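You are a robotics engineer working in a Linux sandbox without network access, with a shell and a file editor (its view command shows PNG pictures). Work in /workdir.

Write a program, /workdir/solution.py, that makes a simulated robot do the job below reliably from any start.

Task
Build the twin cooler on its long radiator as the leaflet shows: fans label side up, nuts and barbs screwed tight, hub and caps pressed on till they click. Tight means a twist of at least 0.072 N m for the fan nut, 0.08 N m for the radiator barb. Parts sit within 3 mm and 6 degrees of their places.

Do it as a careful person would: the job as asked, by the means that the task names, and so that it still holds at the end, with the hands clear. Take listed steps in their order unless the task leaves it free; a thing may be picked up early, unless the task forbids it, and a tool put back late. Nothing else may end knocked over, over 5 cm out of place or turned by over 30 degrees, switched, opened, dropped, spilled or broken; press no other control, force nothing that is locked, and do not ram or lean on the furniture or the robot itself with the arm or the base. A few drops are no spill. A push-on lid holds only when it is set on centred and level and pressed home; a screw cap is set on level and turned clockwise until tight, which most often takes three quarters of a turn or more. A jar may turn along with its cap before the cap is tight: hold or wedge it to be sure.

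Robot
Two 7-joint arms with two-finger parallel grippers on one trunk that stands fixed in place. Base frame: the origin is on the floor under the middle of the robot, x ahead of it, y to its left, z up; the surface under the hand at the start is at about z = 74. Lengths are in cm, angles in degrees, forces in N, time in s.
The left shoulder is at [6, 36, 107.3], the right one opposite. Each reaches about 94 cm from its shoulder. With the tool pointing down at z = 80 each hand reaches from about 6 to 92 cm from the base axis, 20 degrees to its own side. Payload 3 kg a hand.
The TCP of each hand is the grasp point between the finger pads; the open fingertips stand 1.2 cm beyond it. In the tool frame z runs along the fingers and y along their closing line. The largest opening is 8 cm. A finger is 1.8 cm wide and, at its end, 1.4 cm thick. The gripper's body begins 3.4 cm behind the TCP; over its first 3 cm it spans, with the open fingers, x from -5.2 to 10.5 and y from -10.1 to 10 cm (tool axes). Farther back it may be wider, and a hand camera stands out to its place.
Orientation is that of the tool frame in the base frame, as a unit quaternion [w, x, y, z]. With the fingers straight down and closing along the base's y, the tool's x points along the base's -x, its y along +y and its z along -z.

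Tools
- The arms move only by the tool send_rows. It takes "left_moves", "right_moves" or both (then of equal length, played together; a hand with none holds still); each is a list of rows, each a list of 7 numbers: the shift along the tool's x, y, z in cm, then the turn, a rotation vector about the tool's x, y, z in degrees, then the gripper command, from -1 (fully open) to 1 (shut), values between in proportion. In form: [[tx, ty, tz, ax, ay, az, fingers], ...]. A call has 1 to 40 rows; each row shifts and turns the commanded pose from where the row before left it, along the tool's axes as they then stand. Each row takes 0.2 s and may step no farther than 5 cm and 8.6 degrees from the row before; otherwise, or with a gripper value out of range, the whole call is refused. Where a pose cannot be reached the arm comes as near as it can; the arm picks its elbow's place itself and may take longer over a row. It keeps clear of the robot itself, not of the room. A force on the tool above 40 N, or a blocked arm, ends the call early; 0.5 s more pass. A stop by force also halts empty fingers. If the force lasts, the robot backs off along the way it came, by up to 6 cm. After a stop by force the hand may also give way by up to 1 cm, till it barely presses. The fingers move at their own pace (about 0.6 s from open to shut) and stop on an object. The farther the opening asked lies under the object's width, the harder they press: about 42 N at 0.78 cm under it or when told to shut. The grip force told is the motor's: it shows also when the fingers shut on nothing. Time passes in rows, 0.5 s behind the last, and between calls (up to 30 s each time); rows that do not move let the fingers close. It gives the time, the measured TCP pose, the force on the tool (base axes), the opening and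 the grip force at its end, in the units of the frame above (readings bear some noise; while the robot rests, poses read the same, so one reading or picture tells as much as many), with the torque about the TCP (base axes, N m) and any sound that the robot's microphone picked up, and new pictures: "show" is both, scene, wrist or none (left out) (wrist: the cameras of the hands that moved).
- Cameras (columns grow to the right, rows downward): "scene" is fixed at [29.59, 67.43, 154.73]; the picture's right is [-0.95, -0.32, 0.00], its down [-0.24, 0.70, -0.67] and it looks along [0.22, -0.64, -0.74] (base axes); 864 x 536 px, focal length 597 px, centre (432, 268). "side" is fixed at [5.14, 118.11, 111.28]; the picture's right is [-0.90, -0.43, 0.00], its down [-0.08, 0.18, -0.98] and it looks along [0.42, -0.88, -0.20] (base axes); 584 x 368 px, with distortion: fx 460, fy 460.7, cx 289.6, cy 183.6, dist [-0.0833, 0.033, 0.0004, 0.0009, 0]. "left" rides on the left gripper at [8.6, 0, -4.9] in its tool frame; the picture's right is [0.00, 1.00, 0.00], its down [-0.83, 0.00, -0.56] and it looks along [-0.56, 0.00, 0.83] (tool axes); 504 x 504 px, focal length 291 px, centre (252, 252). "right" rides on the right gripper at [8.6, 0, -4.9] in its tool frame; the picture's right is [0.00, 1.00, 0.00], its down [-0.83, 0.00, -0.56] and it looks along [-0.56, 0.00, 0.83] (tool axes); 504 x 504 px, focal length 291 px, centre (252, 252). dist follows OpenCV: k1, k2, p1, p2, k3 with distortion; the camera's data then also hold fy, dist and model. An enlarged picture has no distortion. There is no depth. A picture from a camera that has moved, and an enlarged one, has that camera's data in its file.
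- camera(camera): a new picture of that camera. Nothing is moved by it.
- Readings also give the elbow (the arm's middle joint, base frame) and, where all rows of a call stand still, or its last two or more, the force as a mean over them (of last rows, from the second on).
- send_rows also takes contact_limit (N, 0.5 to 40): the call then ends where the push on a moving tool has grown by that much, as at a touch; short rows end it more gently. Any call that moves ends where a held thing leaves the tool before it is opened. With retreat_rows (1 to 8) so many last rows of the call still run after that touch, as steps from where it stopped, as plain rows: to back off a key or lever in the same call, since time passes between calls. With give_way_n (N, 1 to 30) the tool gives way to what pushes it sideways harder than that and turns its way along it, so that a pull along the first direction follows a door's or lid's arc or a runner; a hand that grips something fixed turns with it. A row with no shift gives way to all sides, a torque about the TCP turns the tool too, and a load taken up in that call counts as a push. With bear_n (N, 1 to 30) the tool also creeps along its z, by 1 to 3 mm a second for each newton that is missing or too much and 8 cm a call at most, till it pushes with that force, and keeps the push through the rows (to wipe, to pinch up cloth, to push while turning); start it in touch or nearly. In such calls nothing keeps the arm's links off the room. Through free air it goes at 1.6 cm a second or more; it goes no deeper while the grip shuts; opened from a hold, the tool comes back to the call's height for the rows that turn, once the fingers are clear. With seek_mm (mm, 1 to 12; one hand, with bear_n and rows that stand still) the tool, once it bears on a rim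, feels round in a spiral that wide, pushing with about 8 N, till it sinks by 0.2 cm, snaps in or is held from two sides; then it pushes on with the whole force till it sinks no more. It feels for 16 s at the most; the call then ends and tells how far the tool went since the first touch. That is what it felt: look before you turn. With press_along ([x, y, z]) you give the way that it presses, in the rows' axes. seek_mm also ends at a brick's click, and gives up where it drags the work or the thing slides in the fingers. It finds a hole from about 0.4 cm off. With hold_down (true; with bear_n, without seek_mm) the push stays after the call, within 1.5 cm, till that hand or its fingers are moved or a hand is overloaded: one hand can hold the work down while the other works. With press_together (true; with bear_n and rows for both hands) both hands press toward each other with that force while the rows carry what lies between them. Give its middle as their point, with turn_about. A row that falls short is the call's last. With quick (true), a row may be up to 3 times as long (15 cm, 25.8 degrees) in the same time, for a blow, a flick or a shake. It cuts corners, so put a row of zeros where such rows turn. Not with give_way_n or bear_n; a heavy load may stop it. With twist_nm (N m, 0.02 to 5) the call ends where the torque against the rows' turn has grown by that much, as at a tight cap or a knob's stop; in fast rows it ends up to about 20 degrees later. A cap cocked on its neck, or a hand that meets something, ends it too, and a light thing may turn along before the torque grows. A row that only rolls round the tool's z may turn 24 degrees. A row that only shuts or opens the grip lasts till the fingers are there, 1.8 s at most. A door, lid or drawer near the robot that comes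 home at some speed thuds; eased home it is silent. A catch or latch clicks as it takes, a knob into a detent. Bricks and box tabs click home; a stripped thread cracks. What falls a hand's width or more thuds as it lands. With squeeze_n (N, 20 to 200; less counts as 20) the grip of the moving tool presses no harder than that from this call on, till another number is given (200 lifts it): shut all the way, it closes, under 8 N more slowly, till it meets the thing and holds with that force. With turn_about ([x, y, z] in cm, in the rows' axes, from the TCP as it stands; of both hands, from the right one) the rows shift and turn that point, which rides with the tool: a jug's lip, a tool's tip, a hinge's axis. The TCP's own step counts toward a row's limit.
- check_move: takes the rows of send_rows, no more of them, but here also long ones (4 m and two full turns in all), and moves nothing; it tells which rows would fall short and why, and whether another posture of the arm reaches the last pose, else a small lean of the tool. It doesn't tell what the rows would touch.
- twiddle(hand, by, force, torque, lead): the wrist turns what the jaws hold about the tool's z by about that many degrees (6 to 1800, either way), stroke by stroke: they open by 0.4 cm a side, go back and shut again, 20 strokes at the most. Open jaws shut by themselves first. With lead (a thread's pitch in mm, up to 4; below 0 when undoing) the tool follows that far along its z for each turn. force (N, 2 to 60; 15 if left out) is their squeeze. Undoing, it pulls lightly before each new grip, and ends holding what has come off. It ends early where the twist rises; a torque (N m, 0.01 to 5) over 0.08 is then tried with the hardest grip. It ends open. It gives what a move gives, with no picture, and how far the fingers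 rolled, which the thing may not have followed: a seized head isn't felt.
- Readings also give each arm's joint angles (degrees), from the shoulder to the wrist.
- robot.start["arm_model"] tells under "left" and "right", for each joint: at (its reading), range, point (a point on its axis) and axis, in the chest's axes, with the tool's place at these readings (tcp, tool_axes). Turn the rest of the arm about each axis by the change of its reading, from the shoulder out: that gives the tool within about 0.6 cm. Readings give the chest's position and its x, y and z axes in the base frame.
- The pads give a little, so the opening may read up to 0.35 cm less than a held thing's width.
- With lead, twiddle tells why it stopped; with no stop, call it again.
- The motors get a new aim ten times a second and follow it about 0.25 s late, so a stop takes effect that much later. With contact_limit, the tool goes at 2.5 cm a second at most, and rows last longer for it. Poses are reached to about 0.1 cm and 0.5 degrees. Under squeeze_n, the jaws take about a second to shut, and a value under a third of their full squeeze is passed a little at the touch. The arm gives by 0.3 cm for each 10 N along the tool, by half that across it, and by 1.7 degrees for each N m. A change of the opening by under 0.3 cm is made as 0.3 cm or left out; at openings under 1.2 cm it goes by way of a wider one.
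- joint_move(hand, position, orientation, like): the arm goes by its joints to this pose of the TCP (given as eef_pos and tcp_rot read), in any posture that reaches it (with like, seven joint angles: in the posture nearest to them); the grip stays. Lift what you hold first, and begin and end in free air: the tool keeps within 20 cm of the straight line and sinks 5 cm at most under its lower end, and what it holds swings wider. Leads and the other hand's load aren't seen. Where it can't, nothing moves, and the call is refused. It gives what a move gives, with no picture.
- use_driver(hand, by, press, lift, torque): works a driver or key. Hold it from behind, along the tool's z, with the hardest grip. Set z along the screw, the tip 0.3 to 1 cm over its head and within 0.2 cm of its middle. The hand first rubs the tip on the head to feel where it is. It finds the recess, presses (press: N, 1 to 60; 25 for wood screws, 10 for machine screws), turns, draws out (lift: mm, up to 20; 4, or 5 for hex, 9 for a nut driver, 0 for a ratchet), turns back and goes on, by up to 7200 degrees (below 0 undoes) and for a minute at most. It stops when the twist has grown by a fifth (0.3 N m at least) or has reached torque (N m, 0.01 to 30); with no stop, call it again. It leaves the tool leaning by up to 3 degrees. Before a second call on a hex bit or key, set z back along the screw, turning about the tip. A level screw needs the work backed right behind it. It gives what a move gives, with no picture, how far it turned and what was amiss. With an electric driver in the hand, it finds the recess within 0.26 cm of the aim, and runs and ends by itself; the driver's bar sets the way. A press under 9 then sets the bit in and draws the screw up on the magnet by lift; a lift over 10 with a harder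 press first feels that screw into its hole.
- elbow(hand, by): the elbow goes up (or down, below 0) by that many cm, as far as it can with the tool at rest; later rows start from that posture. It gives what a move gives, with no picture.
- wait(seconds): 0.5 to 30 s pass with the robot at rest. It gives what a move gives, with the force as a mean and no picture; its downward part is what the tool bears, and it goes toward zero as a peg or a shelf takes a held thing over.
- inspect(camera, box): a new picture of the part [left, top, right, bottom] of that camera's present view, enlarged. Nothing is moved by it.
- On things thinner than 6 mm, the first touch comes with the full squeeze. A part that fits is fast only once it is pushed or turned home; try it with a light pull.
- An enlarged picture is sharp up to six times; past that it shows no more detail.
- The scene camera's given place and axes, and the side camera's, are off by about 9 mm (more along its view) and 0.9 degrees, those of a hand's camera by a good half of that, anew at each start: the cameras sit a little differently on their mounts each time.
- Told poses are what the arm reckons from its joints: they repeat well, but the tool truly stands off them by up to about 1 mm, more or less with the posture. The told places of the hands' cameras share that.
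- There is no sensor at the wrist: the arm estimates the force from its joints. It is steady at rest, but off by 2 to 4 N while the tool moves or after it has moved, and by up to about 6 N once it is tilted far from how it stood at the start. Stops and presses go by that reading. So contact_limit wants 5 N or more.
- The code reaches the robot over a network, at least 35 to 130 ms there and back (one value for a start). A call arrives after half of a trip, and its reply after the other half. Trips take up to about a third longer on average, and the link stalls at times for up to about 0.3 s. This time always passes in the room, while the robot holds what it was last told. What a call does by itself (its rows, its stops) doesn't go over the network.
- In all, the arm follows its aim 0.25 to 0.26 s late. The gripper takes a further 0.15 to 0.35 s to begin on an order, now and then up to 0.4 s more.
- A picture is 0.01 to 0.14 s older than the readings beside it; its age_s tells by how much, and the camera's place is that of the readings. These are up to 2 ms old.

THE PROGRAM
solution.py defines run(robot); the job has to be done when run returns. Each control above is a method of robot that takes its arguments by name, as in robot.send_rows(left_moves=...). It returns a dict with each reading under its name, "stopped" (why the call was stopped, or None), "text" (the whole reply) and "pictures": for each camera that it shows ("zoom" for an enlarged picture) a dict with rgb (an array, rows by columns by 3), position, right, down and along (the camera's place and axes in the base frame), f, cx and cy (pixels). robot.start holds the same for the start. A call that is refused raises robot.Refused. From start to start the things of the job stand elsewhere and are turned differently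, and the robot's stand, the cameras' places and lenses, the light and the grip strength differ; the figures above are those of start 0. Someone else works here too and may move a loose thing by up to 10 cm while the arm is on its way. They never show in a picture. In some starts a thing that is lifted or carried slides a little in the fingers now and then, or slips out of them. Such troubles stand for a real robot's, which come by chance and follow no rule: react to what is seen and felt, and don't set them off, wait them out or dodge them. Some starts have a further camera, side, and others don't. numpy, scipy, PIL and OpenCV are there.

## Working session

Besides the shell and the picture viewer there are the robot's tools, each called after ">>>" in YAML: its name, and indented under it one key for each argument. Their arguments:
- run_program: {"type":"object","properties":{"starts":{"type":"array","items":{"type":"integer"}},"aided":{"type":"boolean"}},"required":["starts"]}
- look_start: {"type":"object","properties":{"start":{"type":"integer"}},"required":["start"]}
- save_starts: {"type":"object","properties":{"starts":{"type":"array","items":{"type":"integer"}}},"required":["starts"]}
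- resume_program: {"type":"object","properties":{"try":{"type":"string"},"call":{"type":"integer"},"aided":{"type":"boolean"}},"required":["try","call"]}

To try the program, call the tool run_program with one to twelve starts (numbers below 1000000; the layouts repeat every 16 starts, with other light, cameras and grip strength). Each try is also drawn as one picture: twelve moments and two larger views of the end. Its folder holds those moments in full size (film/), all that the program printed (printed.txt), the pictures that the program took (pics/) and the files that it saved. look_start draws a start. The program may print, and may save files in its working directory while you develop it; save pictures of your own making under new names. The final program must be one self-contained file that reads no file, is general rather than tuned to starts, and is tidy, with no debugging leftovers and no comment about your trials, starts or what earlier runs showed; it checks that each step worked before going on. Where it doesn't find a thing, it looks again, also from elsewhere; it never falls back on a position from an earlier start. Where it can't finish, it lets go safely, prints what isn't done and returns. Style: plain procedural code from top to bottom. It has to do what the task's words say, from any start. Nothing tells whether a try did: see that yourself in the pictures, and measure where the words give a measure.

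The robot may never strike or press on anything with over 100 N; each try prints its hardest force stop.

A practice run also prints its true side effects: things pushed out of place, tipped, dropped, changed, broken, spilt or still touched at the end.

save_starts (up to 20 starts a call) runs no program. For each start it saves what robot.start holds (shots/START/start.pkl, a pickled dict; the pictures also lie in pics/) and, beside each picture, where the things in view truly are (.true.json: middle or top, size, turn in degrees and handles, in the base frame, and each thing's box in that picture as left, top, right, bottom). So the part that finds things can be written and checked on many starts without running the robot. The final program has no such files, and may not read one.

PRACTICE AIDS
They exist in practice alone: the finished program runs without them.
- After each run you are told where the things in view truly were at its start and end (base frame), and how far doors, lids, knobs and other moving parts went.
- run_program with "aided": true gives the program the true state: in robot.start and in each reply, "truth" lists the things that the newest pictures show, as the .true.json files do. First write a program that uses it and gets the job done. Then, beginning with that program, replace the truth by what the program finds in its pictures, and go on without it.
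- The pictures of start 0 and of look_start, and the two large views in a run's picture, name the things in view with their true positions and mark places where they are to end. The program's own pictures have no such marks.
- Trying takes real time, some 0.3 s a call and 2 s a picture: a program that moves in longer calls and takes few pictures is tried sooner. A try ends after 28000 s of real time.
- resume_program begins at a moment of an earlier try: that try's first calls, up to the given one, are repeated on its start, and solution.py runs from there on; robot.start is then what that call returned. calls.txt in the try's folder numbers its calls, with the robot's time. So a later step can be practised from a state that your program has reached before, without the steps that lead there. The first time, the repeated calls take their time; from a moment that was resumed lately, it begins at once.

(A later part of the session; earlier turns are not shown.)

```bash
cd /workdir; cat src/g_look.py
```

```text
# ---------------------------------------------------------------- measuring from near by

def calibrate(hand):
    """Finds how the hand's camera sits, from the finger pads in its pictures."""
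    views = []
    for width, spans in ((8, ((-5, -4), (4, 5))), (1.6, ((-1.6, 1.6),))):
        set_fingers(hand, width)
        views += [] if views else [look(hand)]
        views += [zoom(hand, carry(tool_now(hand), corners((-0.9, 0.9), ys, (-0.6, 1.2))), 1.0) for ys in spans]
    for view in views:
        view.tool = np.eye(4)
    job.arms[hand].mount, at, fits = DRAWN_MOUNT, DRAWN_MOUNT[:3, 3], []
    starts = [pose(at * share) for share in np.arange(0.86, 1.15, 0.02)]
    for _, frame in search(views[0], pads_shape(views[0]), starts, 2.2, grain=0.05, level=False)[:5]:
        for some, reach in ((views[:1], 0.2), (views, 0.15)):
            frame, score = refine(some, pads_shape, frame, [0.5] * 3 + [0.4] * 3, reach, prior=pose(at))
        fits.append((score, frame))
    score, frame = best_of(fits)
    job.arms[hand].mount = pose(at) @ inverse(frame) @ DRAWN_MOUNT
    return score > 0.7


def best_of(fits):
    return max(fits, key=lambda fit: fit[0], default=(0.0, None))


def fingers_in(view):
    return [(finger_pieces(view.opening), view.tool)]


def things_in(view, but=None):
    """All that may hide something in a view."""
    screens = fingers_in(view) + ([] if but is RADIATOR else [(RADIATOR.form.solids[:5], job.radiator)])
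    for part in job.parts:
        frame = view.tool @ part.grip if part is view.held else place_of(part)
        if part is not but and frame is not None and length(frame[:3, 3] - view.tool[:3, 3]) < 40:
            screens.append((part.kind.cover, frame))
    return screens


def resting(kind, point):
    """The ways in which a part can rest with its middle over a point."""
    upright = [flat(*point, yaw) for yaw in np.arange(0, kind.period or 1, 3 if kind.period == 90 else 10)]
    if kind.period == 90:
        return upright
    over = [frame @ pose((0, 0, kind.height), (0, 180, 0)) for frame in upright]
    return upright + over + [flat(*point + UP * kind.radius, yaw) @ pose(turn=(0, 90, 0)) @ pose((0, 0, -kind.height / 2))
                             for yaw in range(0, 360, 10)]


def middle_of(kind, frame):
    return carry(frame, (0, 0, kind.height / 2))


def cheapest(stances, costs):
    return stances[np.argmin(costs)] if np.isfinite(costs).any() else None


def viewpoint(hand, point, distance, slant=0, earlier=()):
    """A stance from which the camera has a free view of a point, and its cost.

    slant: the wished angle between the line of sight and the vertical. earlier: views to differ from."""
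    floor, middle = ground(), middle_yaw(hand, point)
    ways = np.array([(distance * far, middle + yaw, tilt) for far in (1, 1.3, 1.7) for yaw in range(-150, 151, 30)
                     for tilt in (48, 34, 20, 5, -10, -22)])
    stances = np.array([aimed(hand, point, *way) for way in ways])
    eyes = (tool_pose(stances) @ job.arms[hand].mount)[:, :3, 3]
    sight = point + np.linspace(2.5, ways[:, 0], 30)[..., None] * unit(eyes - point)
    costs = strain(hand, stances, 8, floor, 1.5) + 3 * (sight[..., 2] < floor.bare[cells(sight)]).any(0)
    costs += 2 * (ways[:, 0] / distance - 1) + np.abs(34 - ways[:, 2] - slant) / 25
    costs += np.abs(ways[:, 1] - job.arms[hand].stance[3]) / 300
    for view in earlier:
        costs += 4 * np.maximum(0, 1 - length(unit(eyes - point) - unit(camera_of(view)[:3, 3] - point)) / 0.5)
    return cheapest(stances, costs), costs.min()


def zoom_on(hand, part, margin=1.5):
    return zoom(hand, carry(place_of(part), part.kind.hull), margin)


def set_level(kind, frame):
    """The pose that a part takes as it settles on what is under it, with the turn and the drop that this takes."""
    axis, middle = frame[:3, 2], middle_of(kind, frame)
    goal = UP * np.sign(axis[2]) if abs(axis[2]) > 0.8 else unit(axis * [1, 1, 0])
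    level = pose(middle, Rotation.align_vectors(goal, axis)[0].as_rotvec(degrees=True)) @ pose(-middle) @ frame
    if kind is HUB and abs(axis[2]) <= 0.8:
        level = level @ flat(0, 0, 0, np.degrees(np.arctan(level[2, 1] / level[2, 0])))
    drop = carry(level, kind.hull)[:, 2].min() - (TABLE if kind.period == 90 else grounded(middle)[2])
    return pose(-UP * drop) @ level, length(turn_of(level @ inverse(frame))), drop


def fit_loose(views, part, frame, reach=0.15):
    """The score and pose of a loose part, taken as level unless it fits clearly better otherwise.

    A pose at which most of the part would be hidden scores less."""
    kind, screens = part.kind, lambda view: things_in(view, part)
    frame, score = refine(views, kind.form, frame, [0.3, 0.3, 0.3, 8, 8, 8], reach, screens)
    level, turn, drop = set_level(kind, frame)
    fits = [(0.8 * score, frame)]
    if turn < (4 if kind.period == 90 else 12) and abs(drop) < 0.3:
        fits.append(refine(views, kind.form, level, [0.3, 0.3, 0.02, 0.05, 0.05, 3], 0.12, screens)[::-1])
    score, frame = best_of(fits)
    shown, whole = (sum(len(outline(view, kind.form, frame, cover(view), 10).points) for view in views) for cover in (screens, fingers_in))
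    return score * min(1, 1.3 * shown / max(whole, 1)), frame


def bore_seen(views, frame):
    """Above 0 where the views show a cap's dark bore at its base and none at its top, below 0 if the other way round."""
    total = 0.0
    for view in views:
        for height, sign in ((0, 1), (CAP.height, -1)):
            if sign * frame[:3, 2] @ unit(frame[:3, 3] - camera_of(view)[:3, 3]) > 0.3:
                inner, outer = (sample(view.rgb[..., 0] + np.float32(1), project(view, carry(frame, hoop(radius, height)))[0])
                                for radius in (0.11, 0.35))
                total += sign * np.clip(0.8 - np.percentile(inner, 25) / np.median(outer), -0.2, 0.2)
    return total


def either_end(views, part, frame):
    """The score and pose of a small loose part that is near a pose, perhaps the other way round."""
    kind = part.kind
    over = frame @ pose((0, 0, kind.height), (0, 180, 0))
    shifts = (-0.8, -0.4, 0, 0.4, 0.8) if kind is BARB else (-0.4, 0, 0.4)
    same = best_of(fit_loose(views, part, guess) for guess in (frame, set_level(kind, frame)[0]))
    other = best_of(fit_loose(views, part, guess) for guess in [set_level(kind, over)[0]] + [over @ pose(UP * shift) for shift in shifts])
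    trace("ends", same[0], other[0], *[bore_seen(views, fit[1]) for fit in (same, other) if kind is CAP])
    return max(same, other, key=lambda fit: fit[0] + (0.5 * bore_seen(views, fit[1]) if kind is CAP else 0))


def by_chance(views, part, frame):
    """The score that a part's shape gets on the clutter round a pose."""
    middle = middle_of(part.kind, frame)
    beside = [pose(middle + 0.35 * heading(60 * way), UP * 15 * (-1) ** way) @ pose(-middle) @ frame for way in range(6)]
    return np.mean([agreement(views, part.kind.form, other, lambda view: things_in(view, part)) for other in beside])


def study(hand, part):
    """Measures a loose part from near by, a small or stray one also from the side. Returns the views."""
    kind, views = part.kind, []
    middle = middle_of(kind, part.frame)
    for distance, slant in [(21, 0), (21, 25)][:1 + part.astray] if kind.period == 90 else [(16, 10), (16, 52)]:
        stance, _ = viewpoint(hand, middle, distance, slant, views)
        if stance is None:
            raise Setback(f"the {kind.name} cannot be looked at")
        travel(hand, stance, 8)
        views.append(zoom_on(hand, part, 2.0))
    guesses = resting(kind, np.array([*middle[:2], TABLE]) if kind.period == 90 else grounded(middle)) + [part.frame]
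    guesses = [frame for view in views for _, frame in search(view, kind.form, guesses, 1.8, things_in(view, part), 0.05)[:4]]
    score, frame = best_of(fit_loose(views, part, frame, 0.25) for frame in guesses + [part.frame])
    if kind.period != 90:
        score, frame = either_end(views, part, frame)
    clutter = by_chance(views, part, frame)
    for view in views:
        trace("study", kind.name, score, clutter, frame[:3, 3], lean(frame), view=view, form=kind.form, frame=frame)
    if score < kind.least or (part.astray and kind.period != 90 and score < 1.7 * clutter):
        lose(part)
    part.frame, part.sure = frame, True
    return views


def lose(part):
    """Notes that a part is not where it was thought to be."""
    job.misses.append((part.kind, middle_of(part.kind, part.frame)))
    if not part.searches:
        part.last_seen = job.misses[-1][1]
    part.frame = None
    raise Setback(f"the {part.kind.name} is not where it was")


def views_over(point, distance, margin):
    """Takes an empty hand to three viewpoints over a point in turn, and yields the views so far at each."""
    free, views = [hand for hand in HANDS if job.arms[hand].held is None], []
    hand = min(free, key=lambda hand: viewpoint(hand, point, distance)[1] + job.arms[hand].parked)
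    for slant in (0, 25, 15):
        stance, _ = viewpoint(hand, point, distance, slant, views)
        if stance is not None:
            travel(hand, stance, 8)
            views.append(zoom(hand, [point], margin))
            blot(views[-1], finger_pieces(views[-1].opening), views[-1].tool)
            yield views


def edge_grain(view, blur):
    """Which way the edges run round each pixel: the cosine and sine of twice their normal's angle, times their firmness."""
    light = np.log(cv2.GaussianBlur(view.rgb.astype(np.float32).mean(2), (0, 0), view.f / 480) + 15)
    down, right = np.gradient(light * view.f / 290)
    size = np.hypot(down, right) + 1e-6
    layers = np.dstack([right ** 2 - down ** 2, 2 * right * down, size ** 2])
    layers = cv2.GaussianBlur(layers * (firmness(size / 2) * view.free / size ** 2)[..., None], (0, 0), blur * view.f / 34)
    return [np.pad(layers[..., layer] / (layers[..., 2] + 0.06), 1) for layer in (0, 1)]


def ring_scores(views, kind, guesses, blur):
    """How well the edges in some views run along a part's rings, at rows of x, y, z and its turns about x and y."""
    rings = {(length(mark.points[0, :2]), mark.points[0, 2]) for mark in kind.form.marks if np.ptp(length(mark.points[:, :2])) < 0.01}
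    points = np.vstack([hoop(radius, z, count=int(3 * radius + 3)) for radius, z in rings])
    turns = Rotation.from_rotvec(np.pad(guesses[:, 3:], ((0, 0), (0, 1))), degrees=True).as_matrix().transpose(0, 2, 1)
    scores = np.zeros(len(guesses))
    for view in views:
        cosine, sine = edge_grain(view, blur)
        for some in np.array_split(np.arange(len(guesses)), len(guesses) // 4000 + 1):
            here, onward = (project(view, spots @ turns[some] + guesses[some, None, :3])[0] + 1
                            for spots in (points, points + 0.02 * np.cross(points, UP)))
            u, v = unit(onward - here).transpose(2, 0, 1)
            scores[some] += (sample(cosine, here) * (v * v - u * u) - sample(sine, here) * 2 * u * v).mean(1)
    sunk = TABLE + 5.5 * np.sin(np.radians(length(guesses[:, 3:]))) - guesses[:, 2]
    return scores / len(views) - (length(guesses[:, 3:]) / 80) ** 4 - np.maximum(0, sunk - 0.5) / 5


def fallen_plates(views, part, point):
    """Scores and poses of a shroud, fan or guard that lies near a point, perhaps aslant or on top of something."""
    kind, dice, seeds, found = part.kind, np.random.default_rng(0), [], []
    guesses = dice.uniform((-13, -13, -1, -42, -42), (13, 13, 7.5, 42, 42), (80000, 5))
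    guesses[::3, 3:] *= 0.3
    guesses[:, 2] = np.maximum(guesses[:, 2], 5.5 * np.sin(np.radians(length(guesses[:, 3:]))))
    guesses[:, :3] += [*point[:2], TABLE]
    scores = ring_scores(views, kind, guesses, 0.7)
    for _ in range(20):
        seeds.append(guesses[scores.argmax()])
        scores[length((guesses - seeds[-1]) * [1, 1, 0.5, 0.05, 0.05]) < 2.5] = -np.inf
    for blur in (0.7, 0.6, 0.5, 0.4, 0.3, 0.25, 0.2):
        guesses = np.array(seeds)[:, None] + dice.normal(0, blur, (300, 5)) * dice.random((300, 1)) ** 0.3 * [1, 1, 1.5, 14, 14]
        scores = ring_scores(views, kind, guesses.reshape(-1, 5), blur).reshape(len(seeds), -1)
        seeds = guesses[np.arange(len(seeds)), scores.argmax(1)]
    tried = [place_of(other)[:3, 3] for other in job.parts if other.kind is kind and place_of(other) is not None]
    for score, seed in sorted(zip(scores.max(1), seeds), key=lambda pair: -pair[0]):
        if len(found) < 6 and all(length(seed[:3] - other) > 1 for other in tried):
            tried.append(seed[:3])
            turned = [pose(seed[:3], (*seed[3:], 0)) @ flat(0, 0, 0, yaw) for yaw in range(0, 90, 2)]
            rough = [frame for view in views for _, frame in search(view, kind.form, turned, 0.2, fingers_in(view), 0.1)[:1]]
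            fit, frame = best_of(fit_loose(views, part, frame, 0.3) for frame in rough)
            found += [(2 * fit * score, frame)] if rough else []
    return found


def fallen_pieces(views, part, point):
    """Scores and poses of a small part that lies near a point, on the table or on top of something."""
    span = np.arange(-13, 13, CELL)
    points = grounded(point + corners(span, span, (0,)).reshape(len(span), -1, 3))
    high = (points[..., 2] > TABLE + 0.45).astype(np.float32)
    for view in views:
        blot(view, LEAFLET.solids, job.fixtures[1][1])
    found = []
    for area in (1 - widened(high, 0.4), widened(high, 0.4)):
        for strength, spot in likely_spots(views, part.kind, points, area * on_table(points, 0.3), 7):
            rough = [frame for view in views
                     for _, frame in search(view, part.kind.form, resting(part.kind, spot), 1.2, fingers_in(view), 0.07)[:2]]
            score, frame = best_of(fit_loose(views, part, frame, 0.25) for frame in rough)
            if rough and length(carry(inverse(job.radiator), middle_of(part.kind, frame))[:2] - PORTS).min() > 0.8:
                found.append(((score - by_chance(views, part, frame)) * min(1.5, 0.8 + 1.5 * strength), frame))
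    return found


def search_near(part, point):
    """Looks round a point for a part that was dropped or moved. Tells whether it was found."""
    kind, point = part.kind, grounded(point)
    part.searches += 1
    others = [middle_of(kind, place_of(other)) for other in job.parts if other.kind is kind and place_of(other) is not None]
    *_, views = [], *views_over(point, *((34, 18) if kind.period == 90 else (28, 13)))
    found = (fallen_plates if kind.period == 90 else fallen_pieces)(views, part, point) if views else []
    found = [(score * doubt(kind, middle_of(kind, frame)), frame) for score, frame in found
             if all(length(middle_of(kind, frame) - other) > 0.8 for other in others)]
    score, frame = best_of(found)
    note_search(part, point, views, found)
    if score > 0.6 * kind.least:
        part.frame, part.sure, part.astray = frame, False, True
    return part.frame is not None


def agreement(views, form, frame, screens):
    return refine(views, form, frame, [0.02] * 3 + [0.1] * 3, 0.06, screens)[1]


def feel_grip(hand, play=0.03):
    """Measures how the held part sits in the fingers. play: how far it may have moved, other than by sliding down."""
    part = job.arms[hand].held
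    kind, before = part.kind, tool_now(hand) @ part.grip
    views = [look(hand) if kind.period == 90 else zoom(hand, carry(before, kind.hull), 1.0)]
    before, spread = views[0].tool @ part.grip, [play, play, 0.08] + [0.5 if kind.period == 90 else 1] * 3
    slides = [pose(way * far) for way in (-UP, views[0].tool[:3, 2])[:1 + (lean(views[0].tool) < 170)]
              for far in np.arange(0.15, 1.2, 0.15)]
    fits = [refine(views, kind.form, guess @ before, spread, 0.1, fingers_in)[::-1] for guess in [np.eye(4), *slides]]
    score, frame = best_of([(fits[0][0] + 0.03, fits[0][1]), *fits])
    if kind.period == 90:
        for point in carry(frame, [(*at, kind.face) for at in HOLES]):
            if (np.abs(project(views[0], point)[0] - views[0].centre) < views[0].centre + 10).all():
                views.append(zoom(hand, [point], 1.6))
        frame, score = refine(views, kind.form, frame, spread, 0.12, fingers_in)
    part.grip = inverse(views[0].tool) @ frame
    trace("grip", kind.name, score, six(inverse(views[0].tool) @ frame @ inverse(before) @ views[0].tool), lean(frame), view=views[0], form=kind.form, frame=frame)
    return score


def levelled(frame):
    return flat(*frame[:2, 3], TABLE, bearing(frame[:3, 0]))


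def measure_radiator(hand, seat, zooms=4):
    """Refits the radiator from where the hand stands, best round a seat. Tells whether it was there."""
    def screens(view):
        return things_in(view, RADIATOR)

    views = [look(hand)]
    frame, _ = refine(views, RADIATOR.form, levelled(job.radiator), [0.15, 0.15, 0.03, 0.05, 0.05, 0.5], 0.4, screens)
    seen = outline(views[0], FITTINGS, frame, screens(views[0]), 2).points
    for at in sorted(OUTER_STUDS + INNER_STUDS + PORTS + PINS, key=lambda at: length(at - seat[:2, 3])):
        near = length(carry(inverse(frame), seen)[:, :2] - at) < 1.1
        if near.sum() > 2 and len(views) <= zooms:
            views.append(zoom(hand, seen[near], 0.8))
    frame, _ = refine(views, TUBED_RADIATOR, frame, [0.2, 0.2, 0.03, 0.05, 0.05, 0.5], 0.2, screens, levelled(frame))
    score = agreement(views[1:], FITTINGS, frame, screens)
    trace("radiator", len(views), score, six(inverse(job.radiator) @ frame), frame[2, 3], view=views[min(1, len(views) - 1)], form=TUBED_RADIATOR, frame=frame, but=RADIATOR)
    if score > 0.25:
        job.radiator = frame
    return score > 0.25


def assembly():
    """The shape of the radiator with the fans that are on it."""
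    fans = [part.seat for part in job.parts if part.kind is FAN and part.seat is not None]
    return shape(RADIATOR.form.solids + [solid(carry(seat, FAN.hull), paint=11) for seat in fans],
                 [ring_mark(radius, seat[2, 3] + z, seat[:2, 3], sign) for seat in fans for radius, z, sign in FAN_RINGS[:3]])


def find_radiator():
    """Finds the radiator from above with an empty hand, wherever it has been moved."""
    form, fits = assembly(), []
    for views in views_over(carry(job.radiator, (0, 0, 3)), 36, 36):
        guesses = [levelled(job.radiator) @ flat(0, 0, 0, turn) for turn in range(-45, 46, 3)]
        for _, rough in [(0, levelled(job.radiator))] + search(views[-1], form, guesses, 12, fingers_in(views[-1]), 0.45)[:5]:
            guesses = [rough @ flat(0, 0, 0, turn) for turn in (-4, -2, 0, 2, 4)]
            for _, frame in search(views[-1], form, guesses, 2.5, fingers_in(views[-1]), 0.2)[:1]:
                fits.append(refine(views, form, frame, [0.5, 0.5, 0.03, 0.05, 0.05, 2], 0.5, fingers_in)[::-1])
        score, frame = best_of(fits)
        trace("refind", np.array([fit[0] for fit in fits]), six(inverse(job.radiator) @ frame), view=views[-1], form=form, frame=frame)
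        if score > 0.4:
            job.radiator = frame
            return
    raise Setback("the radiator was not found")
```

```bash
cd /workdir; cat src/h_handle.py
```

```text
# ---------------------------------------------------------------- taking and setting down

PAD_OUTLINE = np.array([(x * side, 0, z) for x, z in ((0.9, -0.5), (0.9, 1.0), (0.72, 1.2)) for side in (-1, 1)])
TILT_RANGE = (-31, 47)


def grip_choice(stance, span, cost, use, room=1.0):
    """use: "fit" if the part can be fitted from this grip, "turn" if stood up, "shift" or "pry" if only moved."""
    return Record(stance=np.array(stance, float), span=span, width=span + room, cost=cost, use=use)


def pinch(point, yaw, tilt, lowest, roll=0.0):
    """The stance that has the pads' middle over a point and their lowest corner at a height."""
    frame = tool_pose((0, 0, 0, yaw, tilt, roll))
    x, y, _ = point - carry(frame, (0, 0, 0.4))
    return np.array([x, y, lowest - carry(frame, PAD_OUTLINE)[:, 2].min(), yaw, tilt, roll])


def off_table(stance, width):
    """The stance, raised if the fingers would graze the table."""
    return raised(stance, max(0, TABLE + 0.1 - carry(tool_pose(stance), spread_fingers(width))[:, 2].min()))


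def standing_grips(kind, frame):
    """Grips on a part that stands upright or nearly so."""
    if kind is SHROUD:
        spots = [(heading(side) * 5.65, side + flip) for side in range(0, 360, 90) for flip in (90, 270)]
    else:
        turns = {"fan": range(0, 360, 90), "hub": (90, 270)}.get(kind.name, range(0, 360, 15))
        spots = [(np.zeros(3), turn) for turn in turns]
    choices = []
    for point, turn in spots:
        for tilt in (0, 12, -12, 24, -24, 36):
            stance = off_table(stance_of(frame @ tool_pose(pinch(point, turn, tilt, kind.foot)), 0), kind.span + 1.2)
            use = "shift" if tilt or (kind is GUARD and turn not in DIAGONALS) else "fit"
            choices.append(grip_choice(stance, kind.span, abs(tilt) / 20, use, 1.15 if kind is SHROUD else 1))
    return choices


def lying_grips(kind, frame):
    """Grips on a small part that lies on its side or stands on its head."""
    axis, choices, on_head = frame[:3, 2], [], lean(frame) > 150
    waist, middle = carry(frame, (0, 0, kind.waist)), middle_of(kind, frame)
    floor = max(TABLE, carry(frame, kind.hull)[:, 2].min() if on_head else waist[2] - kind.radius)
    if kind is HUB:
        sides, span = [frame[:3, 1], -frame[:3, 1]], 4.4
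    else:
        sides, span = [heading(bearing(axis) + turn) for turn in (range(0, 360, 30) if on_head else (90, 270))], kind.span
    for side in sides:
        for tilt in (*TILT_RANGE, TILT_RANGE[0] + 6, TILT_RANGE[1] - 6):
            for gap in (0.12, 0.3, 0.5):
                stance = pinch(middle, bearing(side) - 90, tilt, floor + gap, np.degrees(np.arcsin(side[2])))
                tool = tool_pose(stance)
                if not on_head:
                    stance[:3] += (kind.heel - ((carry(tool, PAD_OUTLINE) - frame[:3, 3]) @ axis).min()) * axis
                if (on_head or tool[:3, 2] @ axis < -0.2) and gap < kind.radius - 0.2:
                    choices.append(grip_choice(stance, span, 2 * gap + 0.5 * (tilt not in TILT_RANGE), "turn"))
    for turn in (0, 90, 180, 270) if not on_head else ():
        endwise = turn % 180 > 0
        for skew in (0, -12, 12, -24, 24):
            for tilt in (0, 15, -15, 30, -30, 45):
                for gap in (0.12, 0.3, 0.5):
                    stance = pinch(middle if endwise else waist, bearing(sides[0]) - 90 + turn + skew, tilt, floor + gap)
                    if kind is HUB and not endwise:
                        stance[:3] += 0.5 * axis
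                    cost = abs(tilt) / 30 + abs(skew) / 8 + 2 * gap + 0.7 * (endwise and kind is not HUB)
                    if gap < kind.radius - 0.2 and (abs(skew) < 20 or kind is not HUB):
                        choices.append(grip_choice(stance, kind.height if endwise else span, cost, "shift", 1 + abs(skew) / 24))
    return choices


def awkward_grips(kind, frame):
    """Leaning, skew and off-centre grips that get a small part out of a tight spot."""
    dice, count = np.random.default_rng(0), 9000
    stances = dice.uniform((0, 0, 0, 0, -45, -14), (0, 0, 0, 360, 62, 14), (count, 6))
    spots = dice.uniform((-0.5, -3, 0.3), (0.5, 3, 1.0), (count, 3))
    stances[::2, 5], spots[1::2, 1] = 0, 0
    turns = tool_pose(stances)[:, :3, :3]
    stances[:, :3] = middle_of(kind, frame) - (turns @ spots[..., None])[..., 0]
    spans = np.ptp(turns[:, :, 1] @ carry(frame, kind.hull).T, axis=1)
    rooms = 0.9 + 2 * np.abs(spots[:, 1])
    skews = np.abs(wrap(stances[:, 3] - bearing(frame[:3, 1 if kind is HUB else 2]), 90)) * (kind is HUB or 40 < lean(frame) < 150)
    costs = 2 + np.abs(stances[:, 4:] / (45, 10)).sum(1) + np.abs(spots * (1.5, 0.6, 1.5)).sum(1) + skews / (10 if kind is HUB else 25)
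    return [grip_choice(stance, span, cost, "pry", room) for stance, span, cost, room in zip(stances, spans, costs, rooms)
            if span + room <= 8]


def grips(hand, choices, floor):
    """Those of some grips that are in reach and clear, the best first."""
    stances = unwound(hand, np.reshape([choice.stance for choice in choices], (-1, 6)))
    widths = np.array([choice.width for choice in choices])
    costs = strain(hand, stances, widths, floor)
    good = np.flatnonzero(np.isfinite(costs))
    costs[good] += 0.3 * strain(hand, [cruising(hand, stance) for stance in stances[good]], widths[good], floor)
    found = []
    for index in np.flatnonzero(np.isfinite(costs)):
        snags = sum(hand == other and apart(stances[index], spot) < 0.6 for other, spot in job.snags)
        found.append(Record(**{**vars(choices[index]), "hand": hand, "stance": stances[index],
                               "cost": choices[index].cost + costs[index] + 3 * snags}))
    return sorted(found, key=lambda choice: choice.cost)


def apart(stance, other):
    return length((stance - other) * [1, 1, 1, 0.05, 0.05, 0])


def best_grip(kind, frame, floor, fitters, favourite=None, tiers=3):
    """The grip that brings a part to its seat soonest, or None. Its steps: how often the part is set down before.

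    tiers: 1 leaves out the grips that only move it."""
    small, found = kind.period != 90, []
    upright = lean(frame) < 40 or not small
    choices = standing_grips(kind, frame) if upright else lying_grips(kind, frame)
    for uses in (["fit", "turn"], ["shift"], ["pry"])[:tiers]:
        choices = awkward_grips(kind, frame) if small and "pry" in uses else choices
        for hand in HANDS:
            for choice in grips(hand, [choice for choice in choices if choice.use in uses], floor)[:1]:
                ready = choice.use == "fit" and hand in fitters
                choice.steps = 0 if ready else 1 + (choice.use != "turn" and not upright) + (lean(frame) > 150)
                choice.cost += 4 * choice.steps + 0.7 * (hand not in fitters) - (hand == favourite)
                found.append(choice)
        if found and min(choice.cost - 4 * choice.steps for choice in found) < 3.5:
            break
    return min(found, key=lambda choice: choice.cost, default=None)


def take(part, views, choice):
    """Grips a part that was just studied, and lifts it."""
    hand, kind = choice.hand, part.kind
    arm = job.arms[hand]
    job.snags.append((hand, choice.stance))
    travel(hand, raised(choice.stance, np.ptp(carry(part.frame, kind.hull)[:, 2]) + 1.8), choice.width + 1.5)
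    view = look(hand) if kind.period == 90 else zoom_on(hand, part)
    _, frame = fit_loose([*views, view], part, part.frame, 0.2)
    frame, score = refine([view], kind.form, frame, [0.03, 0.03, 0.02, 0.05, 0.05, 0.5], 0.1, lambda view: things_in(view, part))
    trace("hover", choice.use, choice.stance, score, six(inverse(part.frame) @ frame), view=view, form=kind.form, frame=frame)
    if score < 0.7 * kind.least:
        lose(part)
    shift = middle_of(kind, frame) - middle_of(kind, part.frame)
    stance, part.frame = choice.stance + [*shift, 0, 0, 0], frame
    glide(hand, stance + [*(1.4 * frame[:3, 2] if kind.period == 90 else (kind.radius + 0.6) * UP), 0, 0, 0], width=choice.width)
    move(hand, stance, contact_limit=7)
    if tool_now(hand)[2, 3] > stance[2] + 0.3:
        part.sure = False
        raise Setback(f"the fingers did not get down beside the {kind.name}")
    set_fingers(hand, 0)
    trace("shut", opening(hand), choice.span, tool_now(hand)[:3, 3] - stance[:3])
    narrowest = min(choice.span, kind.span) if choice.use in ("shift", "pry") else choice.span
    if not max(0.08, narrowest - 0.45) < opening(hand) < choice.span + 0.5:
        set_fingers(hand, choice.width)
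        job.misses.append((kind, middle_of(kind, frame)))
        if part.astray and doubt(kind, middle_of(kind, frame)) < 0.5:
            lose(part)
        raise Setback(f"the {kind.name} was not gripped")
    tool = look(hand).tool
    part.grip, part.frame, part.astray, part.searches = inverse(tool) @ frame, None, False, 0
    arm.held, arm.held_width = part, opening(hand)
    centre_in_grip(part, choice)
    feel_grip(hand, 0.08)
    glide(hand, raised(arm.stance, 1.5))
    job.snags.pop()


def centre_in_grip(part, choice):
    """Allows for the closing fingers pushing the part to their middle."""
    if part.kind is SHROUD:
        part.grip[1, 3] = np.sign(part.grip[1, 3]) * 5.83
    else:
        part.grip[1, 3] -= middle_of(part.kind, part.grip)[1]


def let_go(hand, room=1.0):
    arm = job.arms[hand]
    part = arm.held
    part.frame, part.sure, arm.held = tool_now(hand) @ part.grip, False, None
    set_fingers(hand, max(1.3, arm.held_width + room))
    move(hand, raised(arm.stance, part.kind.height + 1.5))


def rest_attitudes(hand, stand_up):
    """The tool's tilts and rolls that bring the held part near to standing, or else to lying level."""
    tool, part = tool_now(hand), job.arms[hand].held
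    axis = (tool @ part.grip)[:3, 2]
    goal = UP if stand_up or axis[2] > 0.75 else unit(axis * [1, 1, 0])
    if axis @ goal < -0.8:
        return [(TILT_RANGE[int(job.arms[hand].stance[4] < 0)] * share, 0) for share in (1, 0.85)]
    tilt, roll = stance_of(pose(turn=Rotation.align_vectors(goal, axis)[0].as_rotvec(degrees=True)) @ tool, 0)[4:]
    return sorted({(np.clip(tilt, TILT_RANGE[0] + ease, TILT_RANGE[1] - ease), roll) for ease in (0, 4, 8)},
                  key=lambda attitude: abs(attitude[0] - tilt))


def rest_stances(hand, tilt, roll, fitters, floor):
    """Stances that set the held part on a free spot of the table, and their costs."""
    arm = job.arms[hand]
    kind, grip, width = arm.held.kind, arm.held.grip, opening(hand) + 1.2
    spots = corners(np.arange(24, 76, 2.0), np.arange(-60, 52, 2.0), (TABLE,))
    room = cv2.distanceTransform((floor.bare < TABLE + 0.05).astype(np.uint8), cv2.DIST_L2, 5)[cells(spots)] * CELL
    reach = [length((spots - shoulder(other))[:, :2]) for other in fitters or HANDS]
    costs = np.maximum(0, np.abs(np.array(reach) - 54) - 12).min(0) / 5 + length(spots - arm.stance[:3]) / 25
    costs += np.maximum(0, kind.radius + 4 - room) / 2
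    costs[~on_table(spots, kind.radius + 4.5) | (room < kind.radius + 0.8)] = np.inf
    order = [index for index in np.argsort(costs)[:130] if np.isfinite(costs[index])]
    stances, totals = [np.zeros((0, 6))], [np.zeros(0)]
    for yaw in range(0, 360, 20):
        tool = tool_pose((0, 0, 0, yaw, tilt, roll))
        frame, tips = tool @ grip, carry(tool, spread_fingers(width))[:, 2].min()
        offset = np.array([*middle_of(kind, frame)[:2], min(carry(frame, kind.hull)[:, 2].min(), tips - 0.05)])
        footprint = carry(frame, kind.skin) - offset
        clear = [index for index in order if floor.wide[cells(spots[index] + footprint)].max() < TABLE + 0.05]
        stances.append(unwound(hand, np.column_stack([spots[clear] - offset, np.tile([yaw, tilt, roll], (len(clear), 1))])))
        totals.append(costs[clear] + np.abs(stances[-1][:, 3] - arm.stance[3]) / 150)
    stances, totals = np.vstack(stances), np.concatenate(totals)
    return stances, totals + strain(hand, stances, width, floor)


def next_cost(kind, frame, floor, fitters):
    """The cost of taking a part again from a pose, even if it rolls or turns a little as it is let go."""
    middle, worst = middle_of(kind, frame), 0
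    roll = 1.8 * np.cross(frame[:3, 2], UP) if lean(frame) > 40 else np.array([0.3, 0.3, 0])
    for way, turn in ((0, 0), (1, 12), (-1, -12), (1, -12), (-1, 12))[:5 if lean(frame) > 40 else 3]:
        moved = pose(middle + way * roll, UP * turn * (1 if lean(frame) > 40 else 0.3)) @ pose(-middle) @ frame
        then = best_grip(kind, moved, floor, fitters, tiers=1)
        if then is None:
            return 14 if way else 25
        worst = max(worst, then.cost)
    return worst


def resting_place(hand, fitters, stand_up):
    """The stance that sets the held part down where it can best be taken again."""
    part, floor, found = job.arms[hand].held, ground(), []
    for rank, (tilt, roll) in enumerate(rest_attitudes(hand, stand_up)):
        stances, costs = rest_stances(hand, tilt, roll, fitters, floor)
        for _ in range(45):
            if not np.isfinite(costs).any():
                break
            stance, cost = stances[costs.argmin()], costs.min()
            costs += 2 * np.exp(-np.square(length((stances - stance) * [0.16, 0.16, 0, 0.02, 0, 0])))
            if np.isfinite(strain(hand, [cruising(hand, stance)], opening(hand), floor)[0]):
                frame = set_level(part.kind, tool_pose(stance) @ part.grip)[0]
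                then = next_cost(part.kind, frame, floor, fitters)
                found.append((cost + rank + then + 4 * sum(apart(stance, spot) < 3 for spot in part.rests), stance))
                if found[-1][0] - cost - rank < 2 + 4.5 * (lean(frame) > 40):
                    return min(found, key=lambda place: place[0])[1]
    if not found:
        raise Setback(f"there is no room to set the {part.kind.name} down")
    return min(found, key=lambda place: place[0])[1]


def put_down(hand, fitters, stand_up=False):
    part = job.arms[hand].held
    stance = resting_place(hand, fitters, stand_up)
    part.rests.append(stance)
    travel(hand, raised(stance, 1.8))
    feel_grip(hand)
    stance = raised(stance, TABLE - 0.04 - carry(tool_pose(stance) @ part.grip, part.kind.hull)[:, 2].min())
    stance = off_table(stance, opening(hand) + 1.4)
    reply = move(hand, stance, contact_limit=6)
    trace("set", stance, bool(reply["stopped"]), reply[hand + "_ft_force"], lean(tool_now(hand) @ part.grip))
    check_hold(hand)
    let_go(hand, 1.4)
    part.frame = set_level(part.kind, part.frame)[0]


def loose_parts(kind):
    """The parts of a kind that wait to be fitted. Those that were lost are looked for, near by at first."""
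    def waiting():
        return [part for part in job.parts if part.kind is kind and part.seat is None]

    for part in waiting():
        if part.frame is None and (part.searches > 2 or not search_near(part, part.last_seen)):
            job.parts, job.stale = [other for other in job.parts if other is not part], True
    if job.stale or not waiting():
        survey()
        for end in (-8, 8):
            part = new_part(kind)
            if sum(other.kind is kind for other in job.parts) < kind.count and search_near(part, carry(job.radiator, (end, 0, 0))):
                job.parts.append(part)
    if not waiting() or (kind.period == 90 and sum(other.kind is kind for other in job.parts) < kind.count):
        job.stale = True
        raise Setback(f"a {kind.name} was not found")
    return waiting()


def fetch(kind, seat):
    """Gets a part of a kind into a hand that can fit it on a seat, standing it up or handing it over on the way."""
    for _ in range(8):
        loose = loose_parts(kind)
        fitters = hands_for(kind, seat, ground(*loose))
        if not fitters:
            job.stale = True
            raise Setback(f"the {kind.name}'s place is out of reach")
        choices = [best_grip(kind, part.frame, ground(part), fitters) for part in loose]
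        costs = [(choice.cost if choice else 30 + 40 * part.sure) - 15 * part.astray
                 + length((part.frame - job.radiator @ seat)[:3, 3]) / 25 for part, choice in zip(loose, choices)]
        part, choice = loose[np.argmin(costs)], choices[np.argmin(costs)]
        hand = choice.hand if choice else min(HANDS, key=lambda hand: viewpoint(hand, part.frame[:3, 3], 16)[1])
        views = study(hand, part)
        choice = best_grip(kind, part.frame, ground(part), fitters, hand)
        trace("plan", kind.name, fitters, hand, choice and (choice.hand, choice.use, choice.steps, round(choice.cost, 2)))
        if choice is None and all(other.sure for other in loose) and not any(choices):
            job.stale = True
            raise Setback(f"no {kind.name} can be gripped")
        if choice is not None and choice.hand == hand:
            take(part, views, choice)
            if choice.steps == 0:
                return hand
            put_down(hand, fitters, choice.use == "turn")
    raise Setback(f"the {kind.name} could not be got ready")
```

```bash
cd /workdir; cat src/i_fit.py; cat dev/x_common.py dev/e4.py dev/e1.py; nproc; free -g
```

```text
# ---------------------------------------------------------------- fitting the parts

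def seatings(hand, kind, seat, grip, floor):
    """The ways round in which a held part can go on its seat, the best first, each with its stance.

    arc: how far the hand can turn clockwise from there."""
    turns = np.arange(0, 360, kind.period or 10)
    seats = [seat @ flat(0, 0, 0, turn) for turn in turns]
    stances = unwound(hand, [stance_of(job.radiator @ way @ inverse(grip), 0) for way in seats])
    width = kind.span + 1.0
    costs = strain(hand, stances, width, floor)
    arcs = np.array([10 * np.argmin(np.append(np.isfinite(np.roll(costs[::-1], index + 1)), False)) - 10 for index in range(len(turns))])
    costs += 0.3 * strain(hand, stances + [0, 0, CRUISE - TABLE - seat[2, 3], 0, 0, 0], width, floor)
    if kind in (BARB, NUT):
        costs += np.where(arcs < 30, np.inf, np.maximum(0, 130 - arcs) / 25)
    if kind is FAN:
        costs += 2 * np.abs(np.sin(np.radians(stances[:, 3] - bearing(job.radiator[:3, 0]))))
    return [Record(seat=seats[index], stance=stances[index], arc=arcs[index])
            for index in np.argsort(costs) if np.isfinite(costs[index])]


def hands_for(kind, seat, floor):
    """The hands that can fit a part on a seat."""
    grip = inverse(tool_pose(standing_grips(kind, flat(0, 0, TABLE))[0].stance)) @ flat(0, 0, TABLE)
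    return [hand for hand in HANDS if seatings(hand, kind, seat, grip, floor)]


def seat_stance(hand, seat):
    arm = job.arms[hand]
    return stance_of(job.radiator @ seat @ inverse(arm.held.grip), arm.stance[3])


def above_seat(hand, seat):
    """How high the held part is over its seat."""
    return (tool_now(hand) @ job.arms[hand].held.grip)[2, 3] - (job.radiator @ seat)[2, 3]


def approach(hand, seat):
    """Brings the held part high over its seat, following the radiator if that was moved. Returns the way round."""
    part = job.arms[hand].held
    for _ in range(3):
        ways = seatings(hand, part.kind, seat, part.grip, ground())
        if not ways:
            break
        travel(hand, raised(cruising(hand, ways[0].stance), 1.0))
        feel_grip(hand)
        if measure_radiator(hand, seat):
            return ways[0]
        find_radiator()
    raise Setback(f"the {part.kind.name} could not be brought over its place")


def line_up(hand, seat, height):
    """Lowers the held part to a height over its seat and measures both again. Returns the stance that seats it."""
    glide(hand, raised(seat_stance(hand, seat), height), contact_limit=12)
    feel_grip(hand)
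    if not measure_radiator(hand, seat):
        raise Setback("the radiator is not where it was")
    stance = seat_stance(hand, seat)
    glide(hand, raised(stance, height - 0.5))
    return stance


def set_on(hand, seat, height, force, entry):
    """Lowers the held part from a height till it bears less than entry over its seat, feeling round if it misses.

    Returns the stance that seats it, and the last reply."""
    arm = job.arms[hand]
    for _ in range(4):
        stance = line_up(hand, seat, height)
        reply = move(hand, raised(stance, -0.4), contact_limit=force)
        check_hold(hand)
        trace("set on", arm.held.kind.name, above_seat(hand, seat), clicked(reply), reply[hand + "_ft_force"])
        if entry <= above_seat(hand, seat) < height - 0.7 and arm.held.kind is not SHROUD:
            reply = move(hand, arm.stance, bear_n=10, seek_mm=2.5)
            resync(hand)
            check_hold(hand)
            trace("sought", above_seat(hand, seat), arm.stance - stance, extra(reply)[2:])
            job.radiator = pose([*(arm.stance - stance)[:2], 0]) @ job.radiator
            stance = seat_stance(hand, seat)
        if above_seat(hand, seat) < entry:
            return stance, reply
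    raise Setback(f"the {arm.held.kind.name} did not go on")


def clicked(reply):
    return any(line.startswith("heard") and ("snap" in line or "click" in line) for line in reply["text"].splitlines())


def slide_on(hand, way):
    """Lowers a shroud, fan or guard over the studs. Tells whether it then lies flat in its place."""
    part = job.arms[hand].held
    set_on(hand, way.seat, STUD_TOP - way.seat[2, 3] + 0.9, 9, 0.3)
    let_go(hand)
    measure_radiator(hand, way.seat, 2)
    view, place = look(hand), job.radiator @ way.seat
    frame, score = refine([view], part.kind.form, place, [0.1, 0.1, 0.3, 2, 2, 1], 0.25, lambda view: things_in(view, part))
    miss = inverse(place) @ frame
    trace("fitted", part.kind.name, score, six(miss), view=view, form=part.kind.form, frame=frame)
    return score > 0.7 * part.kind.least and length(miss[:3, 3]) < 0.4 and lean(miss) < 2


def screw_on(hand, way):
    """Sets a barb in its port or a nut on its stud and turns it. Tells whether it got tight."""
    arm = job.arms[hand]
    pitch, turns = THREADS[arm.held.kind.name]
    stance, _ = set_on(hand, way.seat, 1.8, 6, 0.58)
    centred = np.r_[(job.radiator @ way.seat)[:2, 3], stance[2:4], 0, 0]
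    stroke, turned, stops = int(np.clip(way.arc - 10, 30, 150)), 0.0, 0
    for _ in range(round(720 * turns / stroke) + 8):
        torque = 0.13 if turned < turns + 1.5 else 0.1
        reply = call("twiddle", hand=hand, by=stroke, force=25, torque=torque, lead=10 * pitch)
        resync(hand)
        arm.fingers = 1 - opening(hand) / 4
        turned += reply["fingers rolled"] / 360
        stops = stops + 1 if "torque asked for" in (reply["stopped"] or "") else 0
        trace("twiddle", turned, reply["stopped"], reply["strokes"], arm.stance - centred, opening(hand))
        if opening(hand) < 1.0 or (stops > 1 and reply["fingers rolled"] < 25):
            break
        move(hand, raised(centred, pitch * max(0, turns - turned)), contact_limit=15)
    let_go(hand)
    return stops > 1 and turned > 0.6 * turns


def press_on(hand, way):
    """Presses the hub on its pins or a cap on its stud. Tells whether it clicked home."""
    stance, reply = set_on(hand, way.seat, 1.8, 6, 0.5)
    click = clicked(reply)
    for force in (24, 32, 32):
        if click and above_seat(hand, way.seat) < 0.15:
            break
        reply = move(hand, raised(stance, -1.2), contact_limit=force, step=0.2)
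        click = click or clicked(reply)
        feel_grip(hand)
        trace("pressed", click, above_seat(hand, way.seat), reply[hand + "_ft_force"])
    home = above_seat(hand, way.seat) < (0.35 if click else 0.12)
    let_go(hand)
    return home


def fit(kind, seat, skill):
    hand = fetch(kind, seat)
    part = job.arms[hand].held
    way = approach(hand, seat)
    trace("way", hand, way.stance, way.arc)
    if not skill(hand, way):
        part.astray = True
        raise Setback(f"the {kind.name} is not fast in its place")
    part.seat = way.seat


# ---------------------------------------------------------------- the job

THREADS = {"barb": (0.13, 3.0), "nut": (0.07, 6.0)}
STEPS = ((BARB, screw_on, [flat(*at, 3.22) for at in PORTS]),
         (HUB, press_on, [flat(-13.5, 0, 3.0)]),
         (SHROUD, slide_on, [flat(x, 0, 3.0) for x in (-6, 6)]),
         (FAN, slide_on, [flat(x, 0, 4.0) for x in (-6, 6)]),
         (GUARD, slide_on, [flat(x, 0, 6.5) for x in (-6, 6)]),
         (NUT, screw_on, [flat(*at, 6.65) for at in OUTER_STUDS]),
         (CAP, press_on, [flat(*at, 6.65) for at in INNER_STUDS]))


def filled(kind, seat):
    return any(part.kind is kind and part.seat is not None and length((part.seat - seat)[:3, 3]) < 0.1 for part in job.parts)


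def attempt(action, *arguments):
    """Does something. Tells whether it went through, and prints why not."""
    try:
        action(*arguments)
    except (Setback, job.robot.Refused) as setback:
        trace("SETBACK", setback)
        return False
    return True


def free_hand(hand):
    """Lifts a hand out of whatever it is among, and sets down what it holds."""
    arm = job.arms[hand]
    if not arm.parked:
        move(hand, cruising(hand, arm.stance), contact_limit=15)
    attempt(check_hold, hand)
    if arm.held is not None:
        put_down(hand, [])


def lower_and_let_go(hand):
    """Sets the held part down on whatever is under it."""
    stance = job.arms[hand].stance
    move(hand, raised(stance, TABLE - stance[2]), contact_limit=6)
    let_go(hand)


def build():
    """Fits all parts in the leaflet's order, with some tries for each. Ends at the first one that cannot be fitted."""
    for kind, skill, seats in STEPS:
        for seat in seats:
            for _ in range(12):
                if filled(kind, seat): break
                checkpoint("fit")
                if attempt(fit, kind, seat, skill):
                    break
                for hand in HANDS:
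                    any(attempt(free_hand, hand) for _ in range(3))
                    if job.arms[hand].held is not None:
                        return
            else:
                return


def run(robot):
    wake(robot)
    build()
    for hand in HANDS:
        if job.arms[hand].held is not None:
            attempt(lower_and_let_go, hand)
    for hand in sorted(HANDS, key=lambda hand: job.arms[hand].parked):
        attempt(park, hand)
    for kind, _, seats in STEPS:
        missing = sum(not filled(kind, seat) for seat in seats)
        if missing:
            print(f"Not done: {missing} of {len(seats)} of the {kind.name}s not fitted.")
import pickle, time, os
np.set_printoptions(precision=3, suppress=True, linewidth=170)
NCALL=[0]; NPIC=[0]
_call=call
def call(control,**a):
    NCALL[0]+=1
    r=_call(control,**a)
    if 'right_elbow' in r and getattr(job,'corner',None) is not None:
        e=r['right_elbow'][1]-job.corner[1,3]
        if e<13.0: trace('ELBOW',control,e,joints_now('right'),tool_now('right')[:3,3])
    t=[l for l in r.get('text','').split('\n') if 'leant' in l or 'crack' in l or 'passed its limit' in l]
    if t: trace('HARD',control,t[0][:120],'L',joints_now('left'),'R',joints_now('right'))
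    return r
KINDS_={k.name:k for k in (RADIATOR,BARB,HUB,SHROUD,FAN,GUARD,NUT,CAP)}
class _P(pickle.Pickler):
    def persistent_id(self,o): return next((n for n,k in KINDS_.items() if o is k),None)
class _U(pickle.Unpickler):
    def persistent_load(self,n): return KINDS_[n]
def checkpoint(name,**more):
    job.more=more
    with open(f'state_{NCALL[0]:04d}.pkl','wb') as f: _P(f).dump((NCALL[0],{k:v for k,v in vars(job).items() if k!='robot'}))
    trace('checkpoint',name)
def restore(robot,run,n):
    import glob
    NCALL[0],st=_U(open(glob.glob(f'/workdir/runs/{run}*/state_{n:04d}.pkl')[0],'rb')).load(); vars(job).update(st); job.robot=robot
    for p in job.parts:
        for k,v in vars(new_part(p.kind)).items(): vars(p).setdefault(k,v)
def keep_log(views,ahead):
    pack=lambda V:[{**{k:x for k,x in vars(v).items() if k not in('free','tones','held')},'rgb':cv2.imencode('.png',v.rgb)[1]} for v in V]
    pickle.dump((pack(views),pack(ahead),{h:a.mount for h,a in job.arms.items()}),open(f'survey_{NCALL[0]:04d}.pkl','wb'))
def six(F): return np.r_[F[:3,3],turn_of(F)]
def trace(*a,view=None,form=None,frame=None,but=None):
    print(f'[{NCALL[0]}]',*[round(float(x),3) if isinstance(x,(float,np.floating)) else x for x in a],flush=True)
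    if view is not None:
        im=(255*(view.rgb/255.)**0.7).astype(np.uint8)
        if frame is not None:
            for p in outline(view,form,frame,things_in(view,but) if but is not None else fingers_in(view),spacing=8).pixels: cv2.circle(im,tuple(np.round(p*16).astype(int).tolist()),13,(0,255,0),-1,cv2.LINE_AA,4)
        cv2.putText(im,f'{NCALL[0]} {a[0]}',(3,16),0,0.6,(255,0,255),2)
        NPIC[0]+=1; cv2.imwrite(f'v{NCALL[0]:04d}_{NPIC[0]%10}{a[0]}.jpg',im[...,::-1])
def report(r,hand,*a): trace(*a,(r['stopped'] or '')[:70],'tcp',tool_now(hand)[:3,3],'F',np.array(r[hand+'_ft_force']),'w',opening(hand),[l for l in r['text'].split('\n') if 'sound' in l.lower() or 'click' in l.lower()])

def extra(r): return [l for l in r['text'].split('\n') if not l.startswith(('left_','right_','chest'))]
START=int(os.getcwd().split('start')[-1]) if '_start' in os.getcwd() else 0
LIMIT=[2600,8]; _trace=trace; _last=[None]
def trace(*a,**k):
    if a[0]=='SETBACK': LIMIT[1]-=1
    if NCALL[0]>LIMIT[0] or LIMIT[1]<0: print('DEV LIMIT'); raise SystemExit
    _trace(*a,**k)
import builtins, atexit
_LOG=open('log.txt','a') if '_start' in os.getcwd() else None
def print(*a,**k):
    if _LOG: builtins.print(*a,file=_LOG,flush=True)
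    else: builtins.print(*a,**k)
    if _LOG and any(w in ' '.join(map(str,a[:2])) for w in ('LIMIT','REFUSED','Not done','leant')): builtins.print(' '.join(map(str,a))[:110])

def note_search(part,point,views,found):
    found=sorted(found,key=lambda f:-f[0])
    trace('near',part.kind.name,point,[(round(s,2),middle_of(part.kind,f).round(1).tolist(),round(lean(f))) for s,f in found[:3]],view=views[0] if views else None,form=part.kind.form,frame=found[0][1] if found else None)
    if _LOG:
        V=[{**{k:x for k,x in vars(v).items() if k not in('free','tones','held')},'rgb':cv2.imencode('.png',v.rgb)[1]} for v in views]
        with open(f'near_{NCALL[0]:04d}.pkl','wb') as f: _P(f).dump((part,point,V,{k:v for k,v in vars(job).items() if k!='robot'}))
LIMIT[:]=[2300,16]
def all_truths():
    t=call('camera',camera='scene').get('truth') or []
    return t if isinstance(t,list) else t.get('things',t)
def truths(kind): return [(x['centre'],x['size'],x['yaw']) for x in all_truths() if x['name'].endswith(kind.name)]
_note=note_search
def note_search(part,point,views,found):
    job.truth=truths(part.kind); trace('truth',job.truth); _note(part,point,views,found)
_attempt=attempt
def attempt(action,*arguments):
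    ok=_attempt(action,*arguments)
    if not ok and action is fit:
        T=all_truths(); trace('TRUE',[(x['name'][-6:],x['centre'],x['yaw']) for x in T if x['name'].endswith((arguments[0].name,'radiator'))])
    return ok
LIMIT[:]=[2300,10]
2
               total        used        free      shared  buff/cache   available
Mem:               3           0           3           0           0           3
Swap:              0           0           0
```

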